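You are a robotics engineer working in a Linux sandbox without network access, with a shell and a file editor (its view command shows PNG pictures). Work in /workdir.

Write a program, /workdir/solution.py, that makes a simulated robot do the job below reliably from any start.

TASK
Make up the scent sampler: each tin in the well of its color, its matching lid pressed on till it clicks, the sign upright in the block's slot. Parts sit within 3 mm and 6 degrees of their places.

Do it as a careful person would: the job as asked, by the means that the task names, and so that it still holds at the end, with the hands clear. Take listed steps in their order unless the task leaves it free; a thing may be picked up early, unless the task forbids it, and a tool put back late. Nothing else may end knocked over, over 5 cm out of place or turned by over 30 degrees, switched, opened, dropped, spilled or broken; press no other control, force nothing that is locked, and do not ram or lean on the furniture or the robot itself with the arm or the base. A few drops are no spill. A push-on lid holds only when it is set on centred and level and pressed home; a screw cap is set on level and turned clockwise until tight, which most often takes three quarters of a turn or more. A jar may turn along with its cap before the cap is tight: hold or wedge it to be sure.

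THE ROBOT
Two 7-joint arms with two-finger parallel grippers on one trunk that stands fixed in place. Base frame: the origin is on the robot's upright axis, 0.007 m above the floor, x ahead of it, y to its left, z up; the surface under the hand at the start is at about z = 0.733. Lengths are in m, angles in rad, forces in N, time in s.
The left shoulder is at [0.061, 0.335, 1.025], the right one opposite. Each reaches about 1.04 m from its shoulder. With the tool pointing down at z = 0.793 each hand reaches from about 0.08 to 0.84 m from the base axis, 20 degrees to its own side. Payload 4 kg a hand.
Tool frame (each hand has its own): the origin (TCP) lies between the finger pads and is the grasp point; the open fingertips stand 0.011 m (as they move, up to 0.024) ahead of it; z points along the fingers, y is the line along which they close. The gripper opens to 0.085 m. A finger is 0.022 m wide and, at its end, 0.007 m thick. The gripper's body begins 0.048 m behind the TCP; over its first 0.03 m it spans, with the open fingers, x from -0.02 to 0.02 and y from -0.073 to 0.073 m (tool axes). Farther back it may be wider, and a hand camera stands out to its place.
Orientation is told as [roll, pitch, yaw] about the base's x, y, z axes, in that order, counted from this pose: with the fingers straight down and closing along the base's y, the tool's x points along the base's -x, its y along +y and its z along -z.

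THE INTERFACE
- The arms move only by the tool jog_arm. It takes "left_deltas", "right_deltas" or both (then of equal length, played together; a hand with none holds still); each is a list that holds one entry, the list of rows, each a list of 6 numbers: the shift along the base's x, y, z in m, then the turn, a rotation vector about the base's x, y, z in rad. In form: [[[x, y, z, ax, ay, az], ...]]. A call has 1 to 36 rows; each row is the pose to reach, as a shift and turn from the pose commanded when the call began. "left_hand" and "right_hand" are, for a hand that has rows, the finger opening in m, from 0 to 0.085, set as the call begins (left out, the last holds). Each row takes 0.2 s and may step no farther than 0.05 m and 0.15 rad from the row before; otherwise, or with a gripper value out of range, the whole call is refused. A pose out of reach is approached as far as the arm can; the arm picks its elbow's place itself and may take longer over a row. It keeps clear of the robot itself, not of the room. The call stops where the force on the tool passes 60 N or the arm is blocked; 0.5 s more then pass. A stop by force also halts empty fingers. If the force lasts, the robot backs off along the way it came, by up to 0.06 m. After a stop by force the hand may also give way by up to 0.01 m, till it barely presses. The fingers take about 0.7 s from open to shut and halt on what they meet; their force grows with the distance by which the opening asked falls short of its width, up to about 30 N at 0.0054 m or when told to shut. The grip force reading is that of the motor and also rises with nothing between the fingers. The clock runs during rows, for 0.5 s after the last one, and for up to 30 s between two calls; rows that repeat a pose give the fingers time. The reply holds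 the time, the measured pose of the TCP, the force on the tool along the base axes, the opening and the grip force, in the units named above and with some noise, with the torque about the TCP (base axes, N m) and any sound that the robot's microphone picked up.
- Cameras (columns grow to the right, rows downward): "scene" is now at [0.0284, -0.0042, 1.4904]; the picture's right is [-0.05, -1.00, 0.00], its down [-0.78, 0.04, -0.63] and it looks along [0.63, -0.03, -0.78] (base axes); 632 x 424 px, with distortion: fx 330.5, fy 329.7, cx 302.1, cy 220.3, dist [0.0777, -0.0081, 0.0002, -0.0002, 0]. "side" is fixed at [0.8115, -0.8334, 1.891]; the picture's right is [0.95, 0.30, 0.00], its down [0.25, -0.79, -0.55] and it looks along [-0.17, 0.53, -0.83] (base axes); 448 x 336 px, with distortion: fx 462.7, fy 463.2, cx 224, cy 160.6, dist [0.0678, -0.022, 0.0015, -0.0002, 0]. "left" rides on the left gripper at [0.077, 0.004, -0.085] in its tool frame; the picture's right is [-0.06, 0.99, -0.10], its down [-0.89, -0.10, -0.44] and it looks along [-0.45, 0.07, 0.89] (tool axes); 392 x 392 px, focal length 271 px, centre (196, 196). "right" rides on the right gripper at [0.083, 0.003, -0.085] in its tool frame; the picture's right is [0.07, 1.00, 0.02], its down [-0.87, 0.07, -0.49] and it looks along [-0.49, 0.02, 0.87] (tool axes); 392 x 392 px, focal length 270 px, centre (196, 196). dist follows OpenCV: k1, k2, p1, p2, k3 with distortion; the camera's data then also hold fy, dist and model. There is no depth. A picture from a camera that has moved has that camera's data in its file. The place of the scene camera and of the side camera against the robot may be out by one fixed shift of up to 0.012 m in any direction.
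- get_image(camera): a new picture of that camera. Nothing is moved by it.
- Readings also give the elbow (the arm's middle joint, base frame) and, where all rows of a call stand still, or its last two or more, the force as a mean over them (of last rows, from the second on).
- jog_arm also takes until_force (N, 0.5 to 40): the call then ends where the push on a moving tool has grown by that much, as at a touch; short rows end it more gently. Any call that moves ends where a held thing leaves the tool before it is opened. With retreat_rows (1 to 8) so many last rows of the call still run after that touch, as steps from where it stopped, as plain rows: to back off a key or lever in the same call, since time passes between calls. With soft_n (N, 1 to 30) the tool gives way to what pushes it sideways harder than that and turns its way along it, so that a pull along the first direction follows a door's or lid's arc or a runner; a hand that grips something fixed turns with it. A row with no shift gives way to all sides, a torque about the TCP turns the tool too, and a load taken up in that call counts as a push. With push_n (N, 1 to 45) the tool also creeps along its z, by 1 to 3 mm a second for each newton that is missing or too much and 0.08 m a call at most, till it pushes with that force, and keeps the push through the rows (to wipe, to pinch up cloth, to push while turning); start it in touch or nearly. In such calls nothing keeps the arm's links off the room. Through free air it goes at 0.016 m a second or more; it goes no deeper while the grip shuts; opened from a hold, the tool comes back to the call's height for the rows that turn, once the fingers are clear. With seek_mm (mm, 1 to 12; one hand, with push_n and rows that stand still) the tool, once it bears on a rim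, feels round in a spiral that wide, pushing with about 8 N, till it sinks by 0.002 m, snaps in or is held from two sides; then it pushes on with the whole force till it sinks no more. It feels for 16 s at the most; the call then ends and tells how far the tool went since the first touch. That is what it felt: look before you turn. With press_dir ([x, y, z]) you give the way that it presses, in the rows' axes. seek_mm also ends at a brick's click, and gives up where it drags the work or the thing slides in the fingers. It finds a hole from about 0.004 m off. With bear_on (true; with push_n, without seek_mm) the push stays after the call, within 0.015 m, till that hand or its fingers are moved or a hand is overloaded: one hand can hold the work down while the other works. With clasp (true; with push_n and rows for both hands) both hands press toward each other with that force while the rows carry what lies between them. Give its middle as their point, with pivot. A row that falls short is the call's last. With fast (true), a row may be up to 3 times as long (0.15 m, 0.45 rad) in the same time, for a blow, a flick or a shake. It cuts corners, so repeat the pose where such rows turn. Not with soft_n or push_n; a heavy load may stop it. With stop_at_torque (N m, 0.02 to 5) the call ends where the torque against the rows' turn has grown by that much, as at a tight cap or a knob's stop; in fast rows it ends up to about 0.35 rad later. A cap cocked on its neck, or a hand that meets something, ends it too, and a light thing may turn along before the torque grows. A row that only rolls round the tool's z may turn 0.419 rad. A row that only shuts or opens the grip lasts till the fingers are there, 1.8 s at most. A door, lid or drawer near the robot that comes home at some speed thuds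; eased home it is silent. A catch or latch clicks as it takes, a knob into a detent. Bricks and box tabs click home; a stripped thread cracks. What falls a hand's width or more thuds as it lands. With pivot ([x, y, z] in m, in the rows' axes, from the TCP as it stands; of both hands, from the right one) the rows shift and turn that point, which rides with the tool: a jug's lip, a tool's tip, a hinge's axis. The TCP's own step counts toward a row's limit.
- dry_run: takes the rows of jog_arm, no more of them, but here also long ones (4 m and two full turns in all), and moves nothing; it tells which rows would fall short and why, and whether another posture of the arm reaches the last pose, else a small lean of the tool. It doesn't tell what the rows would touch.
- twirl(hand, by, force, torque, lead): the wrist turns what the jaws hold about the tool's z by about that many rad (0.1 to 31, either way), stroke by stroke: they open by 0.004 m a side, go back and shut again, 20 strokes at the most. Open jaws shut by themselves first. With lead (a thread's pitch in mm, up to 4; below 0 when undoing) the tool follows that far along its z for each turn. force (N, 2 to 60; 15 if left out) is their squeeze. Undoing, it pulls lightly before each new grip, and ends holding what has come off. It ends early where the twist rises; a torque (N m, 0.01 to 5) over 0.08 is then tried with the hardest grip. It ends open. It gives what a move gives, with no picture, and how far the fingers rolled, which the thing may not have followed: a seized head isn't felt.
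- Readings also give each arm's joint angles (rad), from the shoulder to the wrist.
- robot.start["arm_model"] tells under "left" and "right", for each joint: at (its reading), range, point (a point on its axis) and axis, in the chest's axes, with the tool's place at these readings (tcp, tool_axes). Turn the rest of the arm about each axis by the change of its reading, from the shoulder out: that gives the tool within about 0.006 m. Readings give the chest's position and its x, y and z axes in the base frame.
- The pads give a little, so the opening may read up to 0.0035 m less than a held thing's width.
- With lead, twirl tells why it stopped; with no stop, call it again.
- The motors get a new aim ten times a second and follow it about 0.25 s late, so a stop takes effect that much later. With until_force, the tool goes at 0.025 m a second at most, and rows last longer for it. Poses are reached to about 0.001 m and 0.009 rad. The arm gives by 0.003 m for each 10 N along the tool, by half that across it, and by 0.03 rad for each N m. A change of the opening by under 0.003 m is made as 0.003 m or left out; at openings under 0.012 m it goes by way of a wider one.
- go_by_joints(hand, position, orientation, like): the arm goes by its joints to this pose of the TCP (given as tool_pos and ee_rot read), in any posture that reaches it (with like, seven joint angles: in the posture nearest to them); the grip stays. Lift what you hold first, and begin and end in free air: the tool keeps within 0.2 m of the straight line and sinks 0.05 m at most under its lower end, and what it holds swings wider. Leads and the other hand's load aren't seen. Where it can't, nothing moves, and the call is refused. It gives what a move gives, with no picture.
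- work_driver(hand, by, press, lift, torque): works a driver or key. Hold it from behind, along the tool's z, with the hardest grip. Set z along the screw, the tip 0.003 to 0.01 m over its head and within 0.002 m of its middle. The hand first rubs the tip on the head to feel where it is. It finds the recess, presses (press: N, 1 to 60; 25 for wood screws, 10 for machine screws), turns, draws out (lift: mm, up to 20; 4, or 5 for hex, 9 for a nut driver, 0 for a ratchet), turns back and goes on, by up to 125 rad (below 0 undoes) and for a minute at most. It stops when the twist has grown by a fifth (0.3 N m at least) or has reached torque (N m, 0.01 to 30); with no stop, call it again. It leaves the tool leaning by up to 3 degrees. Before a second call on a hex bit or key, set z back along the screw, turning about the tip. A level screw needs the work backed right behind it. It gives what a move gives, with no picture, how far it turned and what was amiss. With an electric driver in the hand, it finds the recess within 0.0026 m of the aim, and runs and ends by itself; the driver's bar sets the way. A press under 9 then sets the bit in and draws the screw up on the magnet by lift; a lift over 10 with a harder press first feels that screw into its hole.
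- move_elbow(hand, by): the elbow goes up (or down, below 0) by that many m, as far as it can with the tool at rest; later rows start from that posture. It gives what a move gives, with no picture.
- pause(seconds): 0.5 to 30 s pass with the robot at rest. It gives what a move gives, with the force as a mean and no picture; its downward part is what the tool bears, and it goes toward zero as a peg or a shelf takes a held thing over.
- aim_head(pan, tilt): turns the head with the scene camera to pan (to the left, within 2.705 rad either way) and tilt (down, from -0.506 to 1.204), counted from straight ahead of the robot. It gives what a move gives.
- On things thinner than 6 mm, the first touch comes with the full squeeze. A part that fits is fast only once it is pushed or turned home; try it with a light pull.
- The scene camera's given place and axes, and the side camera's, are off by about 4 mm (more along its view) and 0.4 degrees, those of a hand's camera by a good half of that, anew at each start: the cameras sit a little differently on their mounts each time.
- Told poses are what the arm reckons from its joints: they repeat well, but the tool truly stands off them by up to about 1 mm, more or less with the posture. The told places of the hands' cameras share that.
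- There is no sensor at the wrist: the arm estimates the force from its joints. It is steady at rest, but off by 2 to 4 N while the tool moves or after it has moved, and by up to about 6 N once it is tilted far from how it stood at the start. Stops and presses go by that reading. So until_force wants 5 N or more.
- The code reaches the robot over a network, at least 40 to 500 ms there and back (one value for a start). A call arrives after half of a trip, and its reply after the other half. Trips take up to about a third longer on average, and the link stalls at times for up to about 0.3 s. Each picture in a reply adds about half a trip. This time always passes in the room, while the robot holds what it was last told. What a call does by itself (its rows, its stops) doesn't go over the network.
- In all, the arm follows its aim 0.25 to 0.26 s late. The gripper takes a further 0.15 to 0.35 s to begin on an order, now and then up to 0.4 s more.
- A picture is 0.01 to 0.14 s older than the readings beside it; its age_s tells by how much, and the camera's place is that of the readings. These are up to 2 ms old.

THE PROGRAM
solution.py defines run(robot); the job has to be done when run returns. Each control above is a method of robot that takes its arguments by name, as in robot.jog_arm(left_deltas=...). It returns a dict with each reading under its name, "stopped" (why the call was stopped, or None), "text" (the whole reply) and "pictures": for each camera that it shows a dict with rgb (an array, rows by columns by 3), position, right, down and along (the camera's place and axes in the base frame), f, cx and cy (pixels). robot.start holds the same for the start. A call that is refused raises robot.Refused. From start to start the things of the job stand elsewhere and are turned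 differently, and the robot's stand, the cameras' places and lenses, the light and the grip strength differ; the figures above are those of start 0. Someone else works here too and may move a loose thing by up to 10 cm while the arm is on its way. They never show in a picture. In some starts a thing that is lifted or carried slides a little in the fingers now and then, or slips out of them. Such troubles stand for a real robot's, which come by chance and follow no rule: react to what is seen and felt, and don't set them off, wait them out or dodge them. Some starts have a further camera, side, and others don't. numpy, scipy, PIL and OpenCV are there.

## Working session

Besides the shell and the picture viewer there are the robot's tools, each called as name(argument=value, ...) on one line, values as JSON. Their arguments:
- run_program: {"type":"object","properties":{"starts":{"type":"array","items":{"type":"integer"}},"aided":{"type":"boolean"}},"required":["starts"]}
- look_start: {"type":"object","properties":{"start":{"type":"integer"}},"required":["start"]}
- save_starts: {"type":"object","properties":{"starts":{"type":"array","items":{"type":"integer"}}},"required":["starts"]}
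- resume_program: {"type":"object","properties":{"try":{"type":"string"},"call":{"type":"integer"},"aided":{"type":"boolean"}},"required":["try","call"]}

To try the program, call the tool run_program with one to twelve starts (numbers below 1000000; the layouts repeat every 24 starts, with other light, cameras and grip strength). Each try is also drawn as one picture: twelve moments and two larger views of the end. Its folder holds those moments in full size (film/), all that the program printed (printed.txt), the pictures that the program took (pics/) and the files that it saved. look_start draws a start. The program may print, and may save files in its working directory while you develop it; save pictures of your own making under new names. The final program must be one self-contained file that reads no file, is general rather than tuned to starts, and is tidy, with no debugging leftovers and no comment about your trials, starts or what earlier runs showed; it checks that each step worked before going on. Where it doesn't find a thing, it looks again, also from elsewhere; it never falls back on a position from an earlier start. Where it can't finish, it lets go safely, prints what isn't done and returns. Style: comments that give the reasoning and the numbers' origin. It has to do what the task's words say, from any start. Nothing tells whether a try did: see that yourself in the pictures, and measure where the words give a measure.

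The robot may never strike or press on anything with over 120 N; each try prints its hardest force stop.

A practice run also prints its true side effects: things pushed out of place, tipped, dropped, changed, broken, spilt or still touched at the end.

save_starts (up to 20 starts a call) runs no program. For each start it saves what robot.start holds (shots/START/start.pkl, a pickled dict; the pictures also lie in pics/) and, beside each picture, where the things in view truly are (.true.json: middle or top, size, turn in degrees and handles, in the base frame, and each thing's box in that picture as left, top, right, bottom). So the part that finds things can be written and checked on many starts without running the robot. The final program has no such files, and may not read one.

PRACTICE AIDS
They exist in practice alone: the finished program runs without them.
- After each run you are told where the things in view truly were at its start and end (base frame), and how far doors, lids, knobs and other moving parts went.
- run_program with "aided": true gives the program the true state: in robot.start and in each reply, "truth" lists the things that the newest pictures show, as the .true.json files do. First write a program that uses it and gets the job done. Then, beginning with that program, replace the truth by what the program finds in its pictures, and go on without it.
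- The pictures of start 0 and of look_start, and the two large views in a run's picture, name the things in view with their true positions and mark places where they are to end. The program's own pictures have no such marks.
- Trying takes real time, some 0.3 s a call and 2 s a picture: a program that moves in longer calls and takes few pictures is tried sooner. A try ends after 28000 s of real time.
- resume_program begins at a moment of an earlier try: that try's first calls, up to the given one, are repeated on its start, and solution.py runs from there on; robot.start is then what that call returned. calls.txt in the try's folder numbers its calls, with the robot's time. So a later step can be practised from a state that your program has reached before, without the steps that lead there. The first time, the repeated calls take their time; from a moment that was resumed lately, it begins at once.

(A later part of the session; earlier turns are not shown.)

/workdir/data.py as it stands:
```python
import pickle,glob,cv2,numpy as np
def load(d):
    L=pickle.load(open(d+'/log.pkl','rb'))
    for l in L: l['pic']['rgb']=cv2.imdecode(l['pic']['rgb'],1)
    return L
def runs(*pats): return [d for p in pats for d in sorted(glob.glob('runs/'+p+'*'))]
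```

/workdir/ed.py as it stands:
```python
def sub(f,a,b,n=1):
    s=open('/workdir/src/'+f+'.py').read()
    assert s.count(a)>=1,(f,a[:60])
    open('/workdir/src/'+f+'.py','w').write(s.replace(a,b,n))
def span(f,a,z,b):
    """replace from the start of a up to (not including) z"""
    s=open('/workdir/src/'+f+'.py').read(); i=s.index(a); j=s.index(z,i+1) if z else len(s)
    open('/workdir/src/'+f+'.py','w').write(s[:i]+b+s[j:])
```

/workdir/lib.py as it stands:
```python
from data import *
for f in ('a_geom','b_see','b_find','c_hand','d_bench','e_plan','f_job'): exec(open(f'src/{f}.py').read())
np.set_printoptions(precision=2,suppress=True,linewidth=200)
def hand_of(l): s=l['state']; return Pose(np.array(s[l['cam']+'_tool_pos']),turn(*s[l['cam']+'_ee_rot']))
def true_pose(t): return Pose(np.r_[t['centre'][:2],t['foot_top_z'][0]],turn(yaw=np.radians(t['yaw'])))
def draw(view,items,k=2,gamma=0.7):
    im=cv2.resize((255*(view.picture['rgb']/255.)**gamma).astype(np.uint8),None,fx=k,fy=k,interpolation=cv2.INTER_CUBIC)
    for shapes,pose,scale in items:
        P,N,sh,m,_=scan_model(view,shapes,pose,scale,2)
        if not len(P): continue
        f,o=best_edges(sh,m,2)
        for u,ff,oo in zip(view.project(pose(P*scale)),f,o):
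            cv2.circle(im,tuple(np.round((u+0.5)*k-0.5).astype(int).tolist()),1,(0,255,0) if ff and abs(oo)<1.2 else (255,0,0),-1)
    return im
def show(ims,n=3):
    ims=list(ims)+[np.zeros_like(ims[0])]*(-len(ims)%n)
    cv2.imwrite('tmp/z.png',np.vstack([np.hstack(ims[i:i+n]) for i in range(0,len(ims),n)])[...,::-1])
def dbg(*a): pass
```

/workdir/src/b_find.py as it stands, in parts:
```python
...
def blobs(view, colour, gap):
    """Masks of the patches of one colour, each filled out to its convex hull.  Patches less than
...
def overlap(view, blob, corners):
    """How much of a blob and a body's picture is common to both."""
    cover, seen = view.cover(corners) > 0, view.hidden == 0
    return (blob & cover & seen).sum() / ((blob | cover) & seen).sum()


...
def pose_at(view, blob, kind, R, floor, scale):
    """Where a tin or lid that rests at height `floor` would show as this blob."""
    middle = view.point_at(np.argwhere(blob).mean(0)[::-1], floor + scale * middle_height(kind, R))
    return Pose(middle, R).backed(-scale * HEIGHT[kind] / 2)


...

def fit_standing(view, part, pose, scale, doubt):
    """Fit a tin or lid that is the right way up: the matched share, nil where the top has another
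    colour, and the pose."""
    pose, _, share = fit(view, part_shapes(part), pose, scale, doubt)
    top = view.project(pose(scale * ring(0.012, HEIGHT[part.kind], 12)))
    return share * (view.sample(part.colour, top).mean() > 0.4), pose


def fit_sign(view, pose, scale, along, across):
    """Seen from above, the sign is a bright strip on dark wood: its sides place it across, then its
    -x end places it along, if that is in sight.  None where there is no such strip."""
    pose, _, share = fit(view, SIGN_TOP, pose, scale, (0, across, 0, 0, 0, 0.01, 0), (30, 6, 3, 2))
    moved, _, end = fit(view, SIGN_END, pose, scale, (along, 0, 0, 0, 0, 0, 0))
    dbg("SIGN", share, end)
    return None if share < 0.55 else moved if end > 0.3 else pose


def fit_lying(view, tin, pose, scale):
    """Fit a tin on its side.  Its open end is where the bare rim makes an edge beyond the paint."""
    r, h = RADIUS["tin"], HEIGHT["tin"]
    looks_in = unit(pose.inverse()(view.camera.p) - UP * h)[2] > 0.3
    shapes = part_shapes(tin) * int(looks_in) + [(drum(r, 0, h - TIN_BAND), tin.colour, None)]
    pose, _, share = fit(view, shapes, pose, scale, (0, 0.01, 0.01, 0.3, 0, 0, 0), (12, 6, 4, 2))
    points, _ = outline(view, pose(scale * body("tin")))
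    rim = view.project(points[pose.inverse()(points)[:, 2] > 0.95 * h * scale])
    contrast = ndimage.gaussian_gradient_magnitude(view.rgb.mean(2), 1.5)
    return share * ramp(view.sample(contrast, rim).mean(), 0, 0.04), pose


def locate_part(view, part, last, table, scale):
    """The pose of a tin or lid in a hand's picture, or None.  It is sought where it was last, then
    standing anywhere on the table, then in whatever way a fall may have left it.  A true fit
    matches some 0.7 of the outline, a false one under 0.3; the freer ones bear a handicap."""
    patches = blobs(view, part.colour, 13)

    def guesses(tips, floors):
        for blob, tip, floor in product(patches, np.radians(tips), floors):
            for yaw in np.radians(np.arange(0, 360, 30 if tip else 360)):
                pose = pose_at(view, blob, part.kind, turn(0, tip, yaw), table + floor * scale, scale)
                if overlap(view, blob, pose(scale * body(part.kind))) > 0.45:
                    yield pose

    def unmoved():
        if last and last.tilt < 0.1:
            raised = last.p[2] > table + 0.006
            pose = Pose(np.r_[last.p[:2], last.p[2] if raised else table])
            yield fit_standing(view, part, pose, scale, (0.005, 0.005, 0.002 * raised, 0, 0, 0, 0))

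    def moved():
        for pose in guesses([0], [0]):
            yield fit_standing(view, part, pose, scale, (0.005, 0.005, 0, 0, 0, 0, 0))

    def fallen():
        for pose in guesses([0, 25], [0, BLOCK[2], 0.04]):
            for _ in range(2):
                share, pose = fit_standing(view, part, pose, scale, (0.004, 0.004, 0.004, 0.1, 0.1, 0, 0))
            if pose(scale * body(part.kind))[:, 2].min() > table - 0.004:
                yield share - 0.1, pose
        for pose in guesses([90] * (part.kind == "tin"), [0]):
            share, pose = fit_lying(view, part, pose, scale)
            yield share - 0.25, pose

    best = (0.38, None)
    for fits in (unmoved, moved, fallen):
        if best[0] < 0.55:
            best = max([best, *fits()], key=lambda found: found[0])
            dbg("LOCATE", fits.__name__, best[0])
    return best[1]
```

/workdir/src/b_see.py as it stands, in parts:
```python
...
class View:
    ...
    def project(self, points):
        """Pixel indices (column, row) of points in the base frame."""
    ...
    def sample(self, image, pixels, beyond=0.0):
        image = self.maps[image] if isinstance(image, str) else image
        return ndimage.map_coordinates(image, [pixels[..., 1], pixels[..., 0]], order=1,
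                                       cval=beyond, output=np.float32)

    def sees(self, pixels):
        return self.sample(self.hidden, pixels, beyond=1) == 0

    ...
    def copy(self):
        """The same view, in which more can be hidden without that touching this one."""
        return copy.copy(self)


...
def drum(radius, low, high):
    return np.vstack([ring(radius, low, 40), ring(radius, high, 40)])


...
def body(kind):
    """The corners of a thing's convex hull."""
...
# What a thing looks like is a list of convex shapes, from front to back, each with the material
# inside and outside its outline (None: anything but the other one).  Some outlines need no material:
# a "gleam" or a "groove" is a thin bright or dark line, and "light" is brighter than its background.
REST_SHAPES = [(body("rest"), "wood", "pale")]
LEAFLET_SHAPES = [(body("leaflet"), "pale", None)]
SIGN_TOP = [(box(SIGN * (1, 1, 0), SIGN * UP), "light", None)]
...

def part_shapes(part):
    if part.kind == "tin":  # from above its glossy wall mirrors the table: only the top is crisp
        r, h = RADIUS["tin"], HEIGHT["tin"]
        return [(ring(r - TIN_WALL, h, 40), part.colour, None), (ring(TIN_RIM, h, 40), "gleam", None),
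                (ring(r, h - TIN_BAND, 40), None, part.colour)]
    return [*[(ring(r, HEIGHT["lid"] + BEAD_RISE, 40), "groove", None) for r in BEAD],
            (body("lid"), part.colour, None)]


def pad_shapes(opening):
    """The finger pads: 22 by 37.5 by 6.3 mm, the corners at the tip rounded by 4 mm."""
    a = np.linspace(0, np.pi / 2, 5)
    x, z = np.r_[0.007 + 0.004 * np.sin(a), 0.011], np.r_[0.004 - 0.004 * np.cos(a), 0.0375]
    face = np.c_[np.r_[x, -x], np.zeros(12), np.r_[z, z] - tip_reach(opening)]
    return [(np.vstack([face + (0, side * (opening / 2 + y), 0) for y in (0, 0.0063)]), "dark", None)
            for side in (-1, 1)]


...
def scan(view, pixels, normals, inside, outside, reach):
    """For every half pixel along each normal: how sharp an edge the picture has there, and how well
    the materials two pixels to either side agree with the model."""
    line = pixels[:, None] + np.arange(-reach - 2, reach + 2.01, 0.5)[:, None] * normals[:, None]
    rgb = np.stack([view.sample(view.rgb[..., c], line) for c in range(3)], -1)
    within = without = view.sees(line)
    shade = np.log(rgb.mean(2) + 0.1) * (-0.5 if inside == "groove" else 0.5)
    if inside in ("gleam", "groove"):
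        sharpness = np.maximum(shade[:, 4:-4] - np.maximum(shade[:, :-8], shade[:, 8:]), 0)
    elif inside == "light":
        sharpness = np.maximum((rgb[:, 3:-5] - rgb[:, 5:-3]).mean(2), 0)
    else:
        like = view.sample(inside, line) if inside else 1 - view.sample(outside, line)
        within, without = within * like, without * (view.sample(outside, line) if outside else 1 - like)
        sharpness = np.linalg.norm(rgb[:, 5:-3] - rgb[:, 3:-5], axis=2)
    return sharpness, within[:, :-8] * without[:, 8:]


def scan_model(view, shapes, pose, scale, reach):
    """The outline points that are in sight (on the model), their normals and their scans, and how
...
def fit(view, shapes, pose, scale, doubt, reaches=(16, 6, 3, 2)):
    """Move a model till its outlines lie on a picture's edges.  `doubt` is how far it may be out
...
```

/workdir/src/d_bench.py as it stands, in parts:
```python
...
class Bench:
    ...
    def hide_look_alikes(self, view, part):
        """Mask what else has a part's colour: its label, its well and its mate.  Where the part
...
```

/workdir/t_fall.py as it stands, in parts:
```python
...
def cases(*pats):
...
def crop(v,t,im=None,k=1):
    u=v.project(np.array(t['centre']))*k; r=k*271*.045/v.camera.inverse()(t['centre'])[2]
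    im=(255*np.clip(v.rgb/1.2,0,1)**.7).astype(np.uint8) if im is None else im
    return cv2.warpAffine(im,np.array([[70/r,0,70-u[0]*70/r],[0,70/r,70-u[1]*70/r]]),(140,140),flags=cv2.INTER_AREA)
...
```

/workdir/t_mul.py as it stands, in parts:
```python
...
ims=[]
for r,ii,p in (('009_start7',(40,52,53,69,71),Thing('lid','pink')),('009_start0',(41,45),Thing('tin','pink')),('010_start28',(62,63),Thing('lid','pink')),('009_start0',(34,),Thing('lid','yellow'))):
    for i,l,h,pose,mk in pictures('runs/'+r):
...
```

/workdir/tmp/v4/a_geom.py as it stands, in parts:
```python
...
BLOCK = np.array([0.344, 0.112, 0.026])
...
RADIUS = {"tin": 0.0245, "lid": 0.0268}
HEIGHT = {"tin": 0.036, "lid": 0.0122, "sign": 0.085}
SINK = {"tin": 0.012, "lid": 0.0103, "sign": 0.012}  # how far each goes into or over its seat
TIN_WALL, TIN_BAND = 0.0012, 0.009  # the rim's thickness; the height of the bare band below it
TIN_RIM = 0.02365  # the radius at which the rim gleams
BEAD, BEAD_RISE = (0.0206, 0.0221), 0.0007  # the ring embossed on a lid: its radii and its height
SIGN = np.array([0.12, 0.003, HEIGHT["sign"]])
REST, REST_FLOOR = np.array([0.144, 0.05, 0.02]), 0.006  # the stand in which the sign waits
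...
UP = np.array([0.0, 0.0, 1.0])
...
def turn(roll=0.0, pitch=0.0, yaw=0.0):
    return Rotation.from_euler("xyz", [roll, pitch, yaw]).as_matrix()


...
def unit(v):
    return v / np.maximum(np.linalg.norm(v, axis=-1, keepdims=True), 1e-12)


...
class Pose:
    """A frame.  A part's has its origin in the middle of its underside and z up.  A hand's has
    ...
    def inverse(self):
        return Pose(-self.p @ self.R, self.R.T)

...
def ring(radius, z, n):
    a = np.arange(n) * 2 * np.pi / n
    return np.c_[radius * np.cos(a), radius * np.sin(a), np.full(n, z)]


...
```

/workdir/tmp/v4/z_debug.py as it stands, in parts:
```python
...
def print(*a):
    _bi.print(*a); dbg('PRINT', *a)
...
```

View /workdir/tmp/z.png

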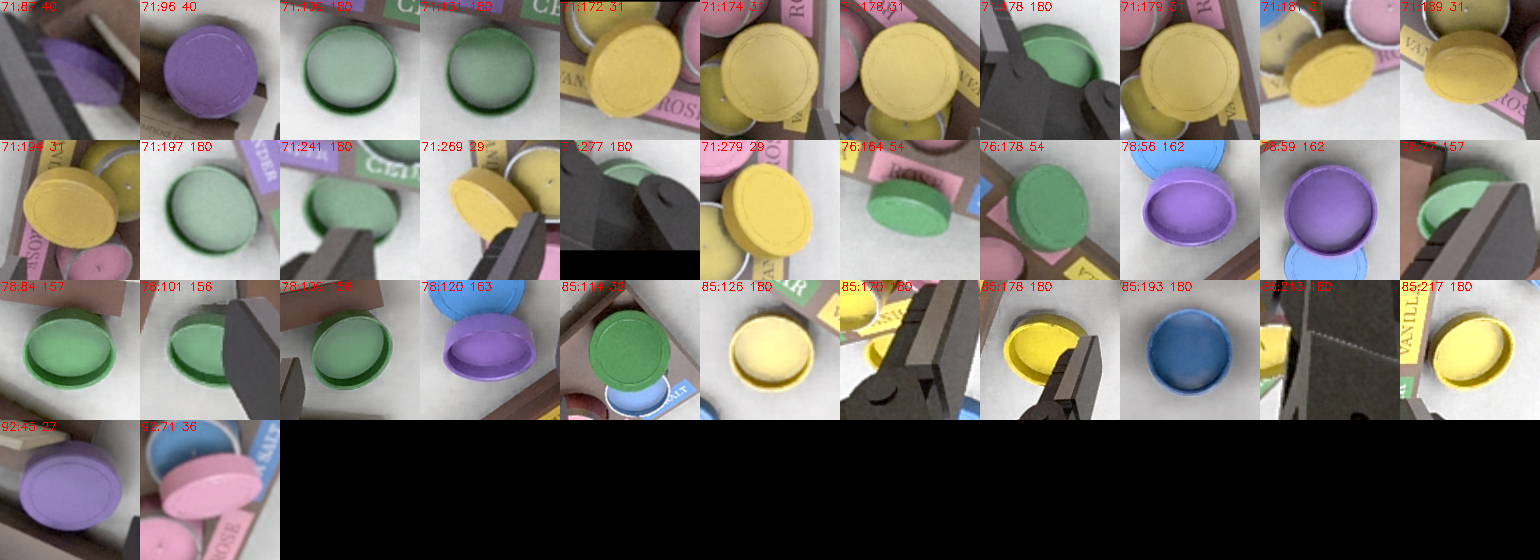

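```bash
cd /workdir && rm -rf tmp/v5 && cp -r src tmp/v5 && python3 - <<'E'
from ed import *
sub('a_geom','''SIGN = np.array([0.12''','''LID_MOUTH = 0.025  # a lid's inner radius
SIGN = np.array([0.12''')
span('b_see','# inside and outside its outline','REST_SHAPES =','''# inside and outside its outline (None: anything but the other one).  Some outlines need no material:
# a "gleam" or a "groove" is a thin bright or dark line, "light" is brighter than its background,
# and an "edge" is any change.
''')
span('b_see','def part_shapes(part):','def pad_shapes','''def painted(kind):
    """The coloured piece of a tin or lid."""
    return drum(RADIUS[kind], 0, HEIGHT[kind] - TIN_BAND * (kind == "tin"))


def part_shapes(part, pose, camera):
    """A tin's or lid's outlines, which depend on the end that faces the camera."""
    r, h = RADIUS[part.kind], HEIGHT[part.kind]
    facing = unit(pose.inverse()(camera.p) - UP * h / 2)[2]
    wall = [(painted(part.kind), part.colour, None)]
    if part.kind == "lid":
        top = [(ring(radius, h + BEAD_RISE, 40), "groove", None) for radius in BEAD]
        return (top if facing > 0.3 else [(ring(LID_MOUTH, 0, 40), "edge", None)] if facing < -0.3 else []) + wall
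    if facing < 0.4:
        return wall + [(body("tin"), "edge", None)]
    top = [(ring(r - TIN_WALL, h, 40), part.colour, None), (ring(TIN_RIM, h, 40), "gleam", None),
           (ring(r, h - TIN_BAND, 40), None, part.colour)]
    return top + wall if pose.tilt > 0.5 else top  # upright, its glossy wall mirrors the table


''')
sub('b_see','''    if inside in ("gleam", "groove"):
        sharpness =''','''    sharpness = np.linalg.norm(rgb[:, 5:-3] - rgb[:, 3:-5], axis=2)
    if inside in ("gleam", "groove"):
        sharpness =''')
sub('b_see','''    else:
        like =''','''    elif inside != "edge":
        like =''')
sub('b_see','''1 - like)
        sharpness = np.linalg.norm(rgb[:, 5:-3] - rgb[:, 3:-5], axis=2)
''','''1 - like)
''')
span('b_find','def fit_standing','def fit_sign','''def fit_part(view, part, pose, scale, doubt):
    """Fit a tin or lid: the matched share, nil where it has another colour, and the pose."""
    shapes = part_shapes(part, pose, view.camera)
    pose, _, share = fit(view, shapes, pose, scale, doubt)
    face = view.project(pose(scale * (shapes[0][0] + shapes[0][0].mean(0)) / 2))
    return share * (view.sample(part.colour, face).mean() > 0.4), pose


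''')
span('b_find','def fit_lying',None,'''def locate_part(view, part, last, table, scale):
    """The pose of a tin or lid in a hand's picture, or None.  It is sought where it was last, then
    standing anywhere on the table, then in whatever way a fall may have left it.  A true fit
    matches some 0.7 of the outline, a false one under 0.3; the freer ones bear a handicap."""
    patches = blobs(view, part.colour, 13)

    def guesses(tips, floors):
        """The poses that cover a patch best, of those tipped by these degrees in any direction."""
        found = []
        for blob, tip, floor in product(patches, np.radians(tips), floors):
            for yaw in np.linspace(0, 2 * np.pi, 1 + int(18 * np.sin(tip)), endpoint=False):
                pose = pose_at(view, blob, part.kind, turn(0, tip, yaw), table + floor * scale, scale)
                found.append((overlap(view, blob, pose(scale * body(part.kind))), pose))
        return [pose for common, pose in sorted(found, key=lambda f: -f[0])[:NG] if common > 0.45]

    def loose_fit(pose):
        for _ in range(2):
            share, pose = fit_part(view, part, pose, scale, (0.004, 0.004, 0.004, 0.12, 0.12, 0, 0))
        return share * (pose(scale * body(part.kind))[:, 2].min() > table - 0.004) - H2, pose

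    def unmoved():
        if last and last.tilt < 0.1:
            raised = last.p[2] > table + 0.006
            pose = Pose(np.r_[last.p[:2], last.p[2] if raised else table])
            yield fit_part(view, part, pose, scale, (0.005, 0.005, 0.002 * raised, 0, 0, 0, 0))

    def moved():
        for pose in guesses([0], [0]):
            yield fit_part(view, part, pose, scale, (0.005, 0.005, 0, 0, 0, 0, 0))

    def fallen():
        for tip, doubt in ((90, (0, 0.006, 0.006, 0.2, 0, 0, 0)), (180, (0.005, 0.005, 0, 0, 0, 0, 0))):
            for pose in guesses([tip], [0]):
                share, pose = fit_part(view, part, pose, scale, doubt)
                yield share - H1, pose
        for tips in ([0, 20, 40], [60, 80, 100, 120], [140, 160, 180]):
            yield from map(loose_fit, guesses(tips, [0, BLOCK[2], 0.045]))
        if last and last.tilt >= 0.1:
            yield loose_fit(last)

    best = (0.38, None)
    for fits in (unmoved, moved, fallen):
        if best[0] < 0.55:
            best = max([best, *fits()], key=lambda found: found[0])
            dbg("LOCATE", fits.__name__, best[0])
    return best[1]
NG, H1, H2 = 10, 0.12, 0.18
''')
for f in ('d_bench','f_job'): sub(f,'fit_standing','fit_part',9)
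E
cat > t_fall2.py <<'E'
from t_fall import *
import lib,time
from multiprocessing import Pool
for a in sys.argv[2:]: exec(a,lib.__dict__)
C=[c for c in cases('010_start28','02') if c[1].kind==sys.argv[1]]
def one(k):
    tag,p,t,b,mk=C[k]; v=mk()
    if v.sees(v.project(np.array(t['centre'])+ring(.024,0,16)@v.camera.R.T)).mean()<.9: return
    log=[]; lib.dbg=lambda *a: log.append(a[1:]); t0=time.time()
    del b.things[p]; b.hide_look_alikes(v,p)
    q=locate_part(v,p,None,b.table,b.scale)
    im=crop(v,t,draw(v,[(part_shapes(p,q,v.camera),q,b.scale)] if q else []),2)
    e=np.linalg.norm(q(UP*HEIGHT[p.kind]*b.scale/2)-t['centre'])*1e3 if q else 0; a=np.degrees(q.tilt) if q else 0
    cv2.putText(im,f"{tag[9:]} {t['tilt']}>{a:.0f}",(1,10),0,.38,(255,0,0)); cv2.putText(im,f"{e:.0f}mm {log[-1][0][0]}{log[-1][1]:.2f}",(1,135),0,.38,(255,0,0))
    return ('none' if not q else 'ok' if e<6 and abs(a-t['tilt'])<10 else 'bad'),im,log[-1][1],time.time()-t0
R=[r for r in Pool(2).map(one,range(len(C))) if r]
print(Counter(r[0] for r in R),'ok shares',np.percentile([r[2] for r in R if r[0]=='ok'],[0,10,50]),'time',max(r[3] for r in R))
show([r[1] for r in R if r[0]!='ok'][:44],11)
E
OMP_NUM_THREADS=1 python3 t_fall2.py tin; cp tmp/z.png tmp/z1.png;  OMP_NUM_THREADS=1 python3 t_fall2.py lid; python3 -c "
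import cv2,numpy as np; cv2.imwrite('tmp/z.png',np.vstack([cv2.imread('tmp/z1.png'),cv2.imread('tmp/z.png')]))"
```

```text
Counter({'ok': 34, 'bad': 21, 'none': 18}) ok shares [0.55 0.61 0.77] time 2.9998440742492676
Counter({'bad': 51, 'ok': 38, 'none': 15}) ok shares [0.44 0.54 0.66] time 2.5537593364715576
```

View /workdir/tmp/z.png

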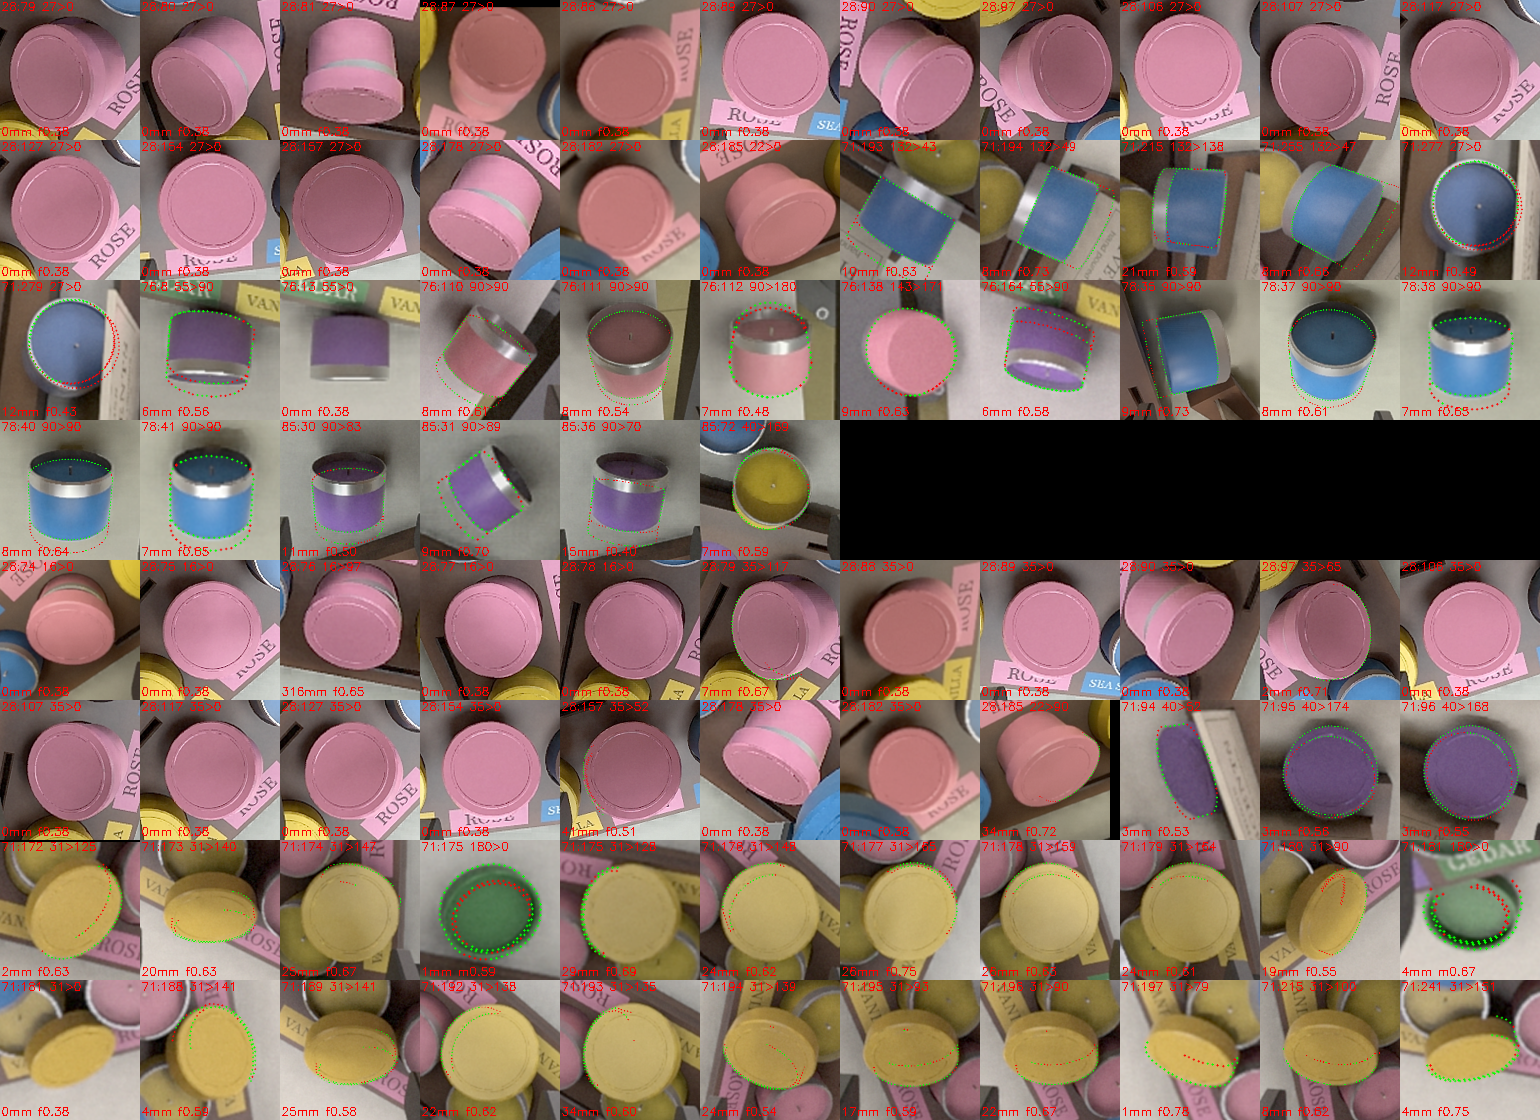

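```bash
cd /workdir && python3 - <<'E'
from ed import *
sub('a_geom','''LID_MOUTH = 0.025  # a lid's inner radius
''','''HOLLOW = {"tin": (0.0233, 0.036, 0.025), "lid": (0.025, 0, 0.0105)}  # its radius, mouth and floor
''')
span('b_see','def painted(kind):','def pad_shapes','''def part_shapes(part, pose, eye):
    """A tin's or lid's outlines, as seen from `eye` in its own frame."""
    r, h = RADIUS[part.kind], HEIGHT[part.kind]
    beads = [(ring(radius, h + BEAD_RISE, 40), "groove", None) for radius in BEAD]
    if pose.tilt < 0.5:
        if part.kind == "lid":
            return [*beads, (body("lid"), part.colour, None)]
        return [(ring(HOLLOW["tin"][0], h, 40), part.colour, None),  # its wall mirrors the table
                (ring(TIN_RIM, h, 40), "gleam", None), (ring(r, h - TIN_BAND, 40), None, part.colour)]
    return creases(part.kind, eye, part.colour)


def creases(kind, eye, paint="edge"):
    """All the lines at which two faces of a tin or lid meet, as seen from `eye` in its own frame."""
    r, h, (inner, mouth, floor) = RADIUS[kind], HEIGHT[kind], HOLLOW[kind]
    near, shapes = h * (eye[2] > h / 2), []
    if near == mouth and abs(unit(eye - UP * near)[2]) > 0.4:  # what shows of the floor through the mouth
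        edge = ring(inner, floor, 40)
        edge += (eye - edge) * (mouth - floor) / (eye[2] - floor)
        edge[:, :2] *= np.minimum(inner / np.hypot(*edge.T[:2]), 1)[:, None]
        shapes = [(edge, "edge")]
    elif kind == "lid" and near:
        shapes = [(ring(radius, h + BEAD_RISE, 40), "groove") for radius in BEAD]
    shapes.append((ring(inner if near == mouth else r, near, 40), "edge"))
    if kind == "tin":
        shapes.append((drum(r, h - TIN_BAND, near), "edge" if near else paint))
    shapes.append((body(kind), "edge" if kind == "tin" and not near else paint))
    return [(*shape, None) for shape in shapes]


''')
sub('a_geom','''TIN_WALL, TIN_BAND = 0.0012, 0.009  # the rim's thickness; the height of the bare band below it''','''TIN_BAND = 0.009  # the height of the bare metal below a tin's rim''')
span('b_find','def fit_part','def fit_sign','''def fit_part(view, part, pose, scale, doubt):
    """Fit a tin or lid: the matched share, nil where it has another colour, and the pose."""
    shapes = part_shapes(part, pose, pose.inverse()(view.camera.p) / scale)
    pose, _, share = fit(view, shapes, pose, scale, doubt)
    if pose.tilt < 0.5:
        face = view.project(pose(scale * ring(0.012, HEIGHT[part.kind], 12)))
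    else:
        face = view.project(pose(scale * ring(0.012, 0.008, 12)))
    return share * (view.sample(part.colour, face).mean() > 0.4), pose


def evidence(view, kind, pose, scale):
    sharp = scan_model(view, creases(kind, pose.inverse()(view.camera.p) / scale), pose, scale, 1)[2].max(1)
    return (sharp / (sharp + G0) - C0).sum() * np.linalg.norm(pose.p - view.camera.p) / 7
G0, C0 = 0.05, 0.4


''')
E
cat > t_fall3.py <<'E'
# collect all fitted candidates with features, for tuning the judge offline
from t_fall import *
from multiprocessing import Pool
C=[c for c in cases('02')]
def one(k):
    tag,part,t,b,mk=C[k]; view=mk(); table,scale=b.table,b.scale
    if view.sees(view.project(np.array(t['centre'])+ring(.024,0,16)@view.camera.R.T)).mean()<.9: return
    full=view.copy(); del b.things[part]; b.hide_look_alikes(view,part)
    patches = blobs(view, part.colour, 13)
    def guesses(tips, floors,n=10):
        found = []
        for blob, tip, floor in product(patches, np.radians(tips), floors):
            for yaw in np.linspace(0, 2 * np.pi, 1 + int(18 * np.sin(tip)), endpoint=False):
                pose = pose_at(view, blob, part.kind, turn(0, tip, yaw), table + floor * scale, scale)
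                found.append((overlap(view, blob, pose(scale * body(part.kind))), pose))
        return [pose for common, pose in sorted(found, key=lambda f: -f[0])[:n] if common > 0.45]
    out=[]
    for tip, doubt in ((0, (0.005, 0.005, 0, 0, 0, 0, 0)),(90, (0, 0.006, 0.006, 0.2, 0, 0, 0)), (180, (0.005, 0.005, 0, 0, 0, 0, 0))):
        for pose in guesses([tip],[0]): out.append((tip,*fit_part(full,part,pose,scale,doubt)))
    for tips in ([0, 20, 40], [60, 80, 100, 120], [140, 160, 180]):
        for pose in guesses(tips,[0,BLOCK[2],.045]):
            for _ in range(2): share,pose=fit_part(full,part,pose,scale,(0.004, 0.004, 0.004, 0.12, 0.12, 0, 0))
            out.append((-1,share,pose))
    F=[]
    for m,share,q in out:
        sharp = scan_model(full, creases(part.kind, q.inverse()(view.camera.p) / scale), q, scale, 1)[2].max(1)
        F.append(dict(m=m,share=share,q=(q.p,q.R),sharp=sharp,d=np.linalg.norm(q.p-view.camera.p),low=q(scale*body(part.kind))[:,2].min()-table,
            ov=max(overlap(view,bl,q(scale*body(part.kind))) for bl in patches),e=np.linalg.norm(q(UP*HEIGHT[part.kind]*scale/2)-t['centre'])*1e3,a=np.degrees(q.tilt)))
    return k,tag,part.kind,t['tilt'],F
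if __name__=='__main__': pickle.dump([r for r in Pool(2).map(one,range(len(C))) if r],open('tmp/cand.pkl','wb'))
E
cat > t_fall4.py <<'E'
import pickle,numpy as np,itertools,sys
R=pickle.load(open('tmp/cand.pkl','rb'))
good=lambda f,t: f['e']<6 and abs(f['a']-t)<10
def pick(F,g,c,h,ms,wo):
    F=[f for f in F if f['share']>ms and f['low']>-.004]
    sc=lambda f:(f['sharp']/(f['sharp']+g)-c).sum()*f['d']/7-h*(f['m']==-1)+wo*f['ov']
    return max(((sc(f),f) for f in F),key=lambda x:x[0],default=(0,None))
if __name__=='__main__':
  for kind in('tin','lid'):
    X=[r for r in R if r[2]==kind]; print(kind,len(X),'oracle',sum(any(good(f,r[3]) for f in r[4]) for r in X))
    res=[(sum(bool((f:=pick(r[4],*P)[1]) and good(f,r[3])) for r in X),P) for P in itertools.product((.03,.06,.12),(.2,.3,.4,.5),(0,.1),(.38,.5),(0,1))]
    print(*sorted(res,reverse=True)[:6],sep='\n')
E
time OMP_NUM_THREADS=1 python3 t_fall3.py; python3 t_fall4.py
```

```text
tin 56 oracle 54
(45, (0.12, 0.5, 0.1, 0.38, 1))
(45, (0.12, 0.5, 0.1, 0.38, 0))
(45, (0.12, 0.5, 0, 0.38, 1))
(45, (0.12, 0.5, 0, 0.38, 0))
(45, (0.12, 0.4, 0.1, 0.38, 1))
(45, (0.12, 0.4, 0, 0.38, 1))
lid 85 oracle 78
(52, (0.03, 0.2, 0.1, 0.5, 1))
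(52, (0.03, 0.2, 0, 0.5, 1))
(51, (0.03, 0.2, 0.1, 0.38, 1))
(51, (0.03, 0.2, 0, 0.38, 1))
(50, (0.06, 0.2, 0.1, 0.5, 1))
(50, (0.06, 0.2, 0.1, 0.38, 1))
real	3m19.565s
user	6m9.952s
sys	0m0.833s
```

```bash
cd /workdir && cat > t_fall5.py <<'E'
from t_fall import *
from t_fall4 import R,good,pick
C=[c for c in cases('02')]; ims=[]; P=eval(sys.argv[1]); last=None; n=Counter()
for k,tag,kind,tilt,F in R:
    s,f=pick(F,*P)
    if f and good(f,tilt): continue
    n[tag.split(':')[0],kind,tilt]+=1
    if n[tag.split(':')[0],kind,tilt]>5: continue
    _,p,t,b,mk=C[k]; v=mk(); q=f and Pose(*f['q'])
    im=crop(v,t,draw(v,[(creases(kind,q.inverse()(v.camera.p)/b.scale),q,b.scale)] if q else []),2)
    g=pick([x for x in F if good(x,tilt)],*P)[0]
    cv2.putText(im,f"{tag[9:]} {tilt}>{f['a'] if f else 0:.0f}",(1,10),0,.38,(255,0,0)); cv2.putText(im,f"{f['e'] if f else 0:.0f}mm {s:.2f} vs {g:.2f}",(1,135),0,.38,(255,0,0)); ims.append(im)
print(n); show(ims,11)
E
python3 t_fall5.py "(.05,.25,.1,.45,1)"
```

```text
Counter({('021_start71', 'lid', 31): 17, ('021_start71', 'tin', 132): 11, ('021_start76', 'tin', 55): 8, ('021_start85', 'tin', 90): 7, ('021_start71', 'lid', 40): 3, ('021_start71', 'lid', 180): 3, ('021_start76', 'lid', 54): 3, ('021_start92', 'lid', 27): 3, ('021_start92', 'lid', 36): 3, ('021_start71', 'lid', 29): 2, ('021_start78', 'lid', 162): 2, ('021_start71', 'tin', 27): 1, ('021_start76', 'tin', 90): 1, ('021_start76', 'tin', 143): 1, ('021_start78', 'tin', 90): 1, ('021_start78', 'lid', 163): 1})
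```

View /workdir/tmp/z.png

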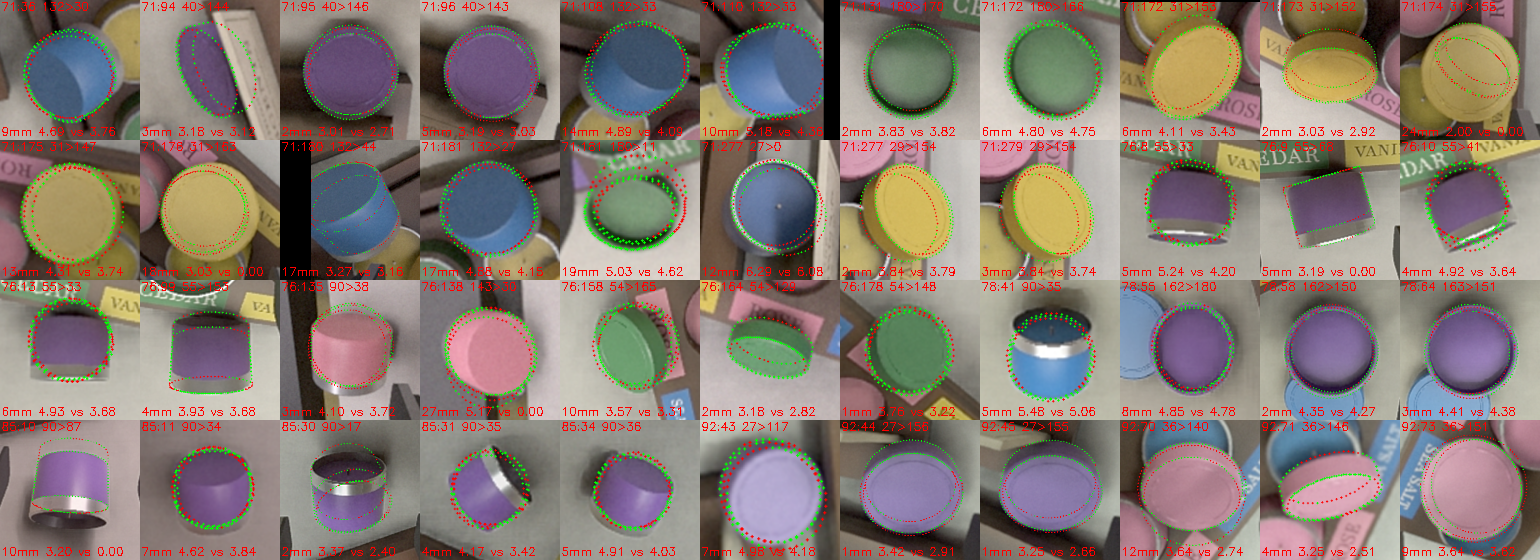

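```bash
cd /workdir && cat > t_fall6.py <<'E'
from t_fall import *
from multiprocessing import Pool
R=pickle.load(open('tmp/cand.pkl','rb')); C=[c for c in cases('02')]
def feats(v,kind,q,s):
    P,_,sh,_,_=scan_model(v,[x for x in creases(kind,q.inverse()(v.camera.p)/s) if x[1]!='groove'],q,s,1)
    px=v.project(q(s*P)); w=2.5/np.exp(-((px[:,None]-px)**2).sum(2)/18).sum(1)
    return sh.max(1),w
def one(r):
    k,tag,kind,tilt,F=r; _,p,t,b,mk=C[k]; v=mk()
    for f in F: f['sharp'],f['w']=feats(v,kind,Pose(*f['q']),b.scale)
    return r
if __name__=='__main__': pickle.dump(Pool(2).map(one,R),open('tmp/cand.pkl','wb'))
E
OMP_NUM_THREADS=1 python3 t_fall6.py; sed -i "s/-c).sum()\*f\['d'\]/-c)@f['w']*f['d']/; s/(0,.1),(.38,.5),(0,1))/(0,.1,.2),(.38,.5),(0,1,3))/" t_fall4.py; python3 t_fall4.py
```

```text
tin 56 oracle 54
(46, (0.12, 0.2, 0.2, 0.38, 3))
(46, (0.06, 0.5, 0.2, 0.38, 3))
(46, (0.06, 0.5, 0.1, 0.38, 3))
(46, (0.06, 0.5, 0, 0.38, 3))
(46, (0.06, 0.4, 0.2, 0.38, 3))
(46, (0.06, 0.4, 0, 0.38, 3))
lid 85 oracle 78
(74, (0.12, 0.4, 0.1, 0.5, 1))
(74, (0.12, 0.4, 0.1, 0.5, 0))
(74, (0.12, 0.4, 0.1, 0.38, 0))
(74, (0.12, 0.3, 0.1, 0.38, 1))
(74, (0.12, 0.3, 0, 0.38, 0))
(73, (0.12, 0.5, 0.1, 0.5, 0))
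```

```bash
cd /workdir && python3 t_fall5.py "(.1,.4,.1,.38,1)"
```

```text
Counter({('021_start71', 'lid', 31): 7, ('021_start76', 'tin', 55): 3, ('021_start85', 'tin', 90): 3, ('021_start71', 'tin', 132): 2, ('021_start71', 'tin', 27): 2, ('021_start76', 'tin', 143): 1, ('021_start78', 'lid', 163): 1, ('021_start85', 'lid', 32): 1, ('021_start85', 'lid', 36): 1, ('021_start92', 'lid', 27): 1})
```

View /workdir/tmp/z.png

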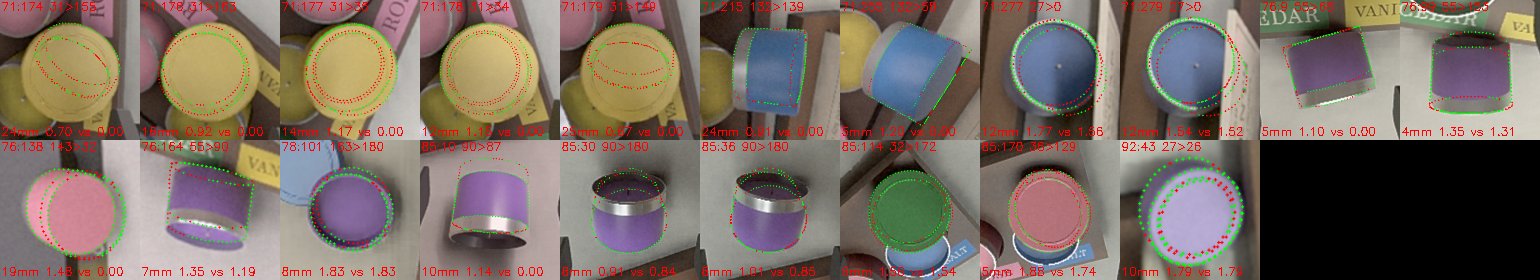

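```bash
cd /workdir && cat > t_fall7.py <<'E'
from t_fall import *
from t_fall4 import R,good,pick
C=[c for c in cases('02')]; ims=[]; P=(.1,.4,.1,0,1)
for k,tag,kind,tilt,F in R:
    if tag[9:] not in sys.argv[1:] or kind!='tin': continue
    s,f=pick([x for x in F if good(x,tilt)],*P)
    _,p,t,b,mk=C[k]; v=mk(); q=f and Pose(*f['q'])
    im=draw(v,[(creases(kind,q.inverse()(v.camera.p)/b.scale),q,b.scale)] if q else [],k=3)
    u=v.project(np.array(t['centre']))*3; im=cv2.getRectSubPix(im,(360,360),tuple(map(float,u))); ims.append(im)
    print(tag,s,f and (f['share'],f['e'],f['a']),[(round(x['share'],2),round(x['e'])) for x in F if x['m']==90])
show(ims,4)
E
python3 t_fall7.py 85:10 85:30 78:37 76:164
```

```text
021_start76:164 1.191510171276478 (np.float64(0.5789473684210527), np.float64(2.5626412799770844), np.float64(59.13033478047926)) [(np.float64(0.0), 6), (np.float64(0.49), 13), (np.float64(0.57), 7), (np.float64(0.64), 5), (np.float64(0.0), 6), (np.float64(0.57), 5), (np.float64(0.56), 5), (np.float64(0.59), 5), (np.float64(0.54), 9), (np.float64(0.65), 5)]
021_start78:37 2.1416334763644578 (np.float64(0.6792452830188679), np.float64(2.6546128391589776), np.float64(89.63770085988885)) [(np.float64(0.59), 1), (np.float64(0.79), 8), (np.float64(0.78), 8), (np.float64(0.34), 3), (np.float64(0.39), 3), (np.float64(0.44), 4), (np.float64(0.4), 6), (np.float64(0.37), 3), (np.float64(0.59), 1), (np.float64(0.6), 1)]
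021_start85:10 0.5482445208683404 (np.float64(0.3140096618357488), np.float64(4.875444880808797), np.float64(89.99999999999999)) [(np.float64(0.61), 8), (np.float64(0.39), 8), (np.float64(0.61), 8), (np.float64(0.38), 8), (np.float64(0.34), 5), (np.float64(0.37), 2), (np.float64(0.31), 5), (np.float64(0.34), 12), (np.float64(0.31), 11), (np.float64(0.61), 8)]
021_start85:30 0.8432706936978223 (np.float64(0.4647887323943662), np.float64(4.803563922180195), np.float64(90.0)) [(np.float64(0.46), 5), (np.float64(0.52), 6), (np.float64(0.4), 5), (np.float64(0.46), 5), (np.float64(0.46), 5), (np.float64(0.49), 13), (np.float64(0.53), 4), (np.float64(0.51), 9), (np.float64(0.44), 15), (np.float64(0.43), 5)]
```

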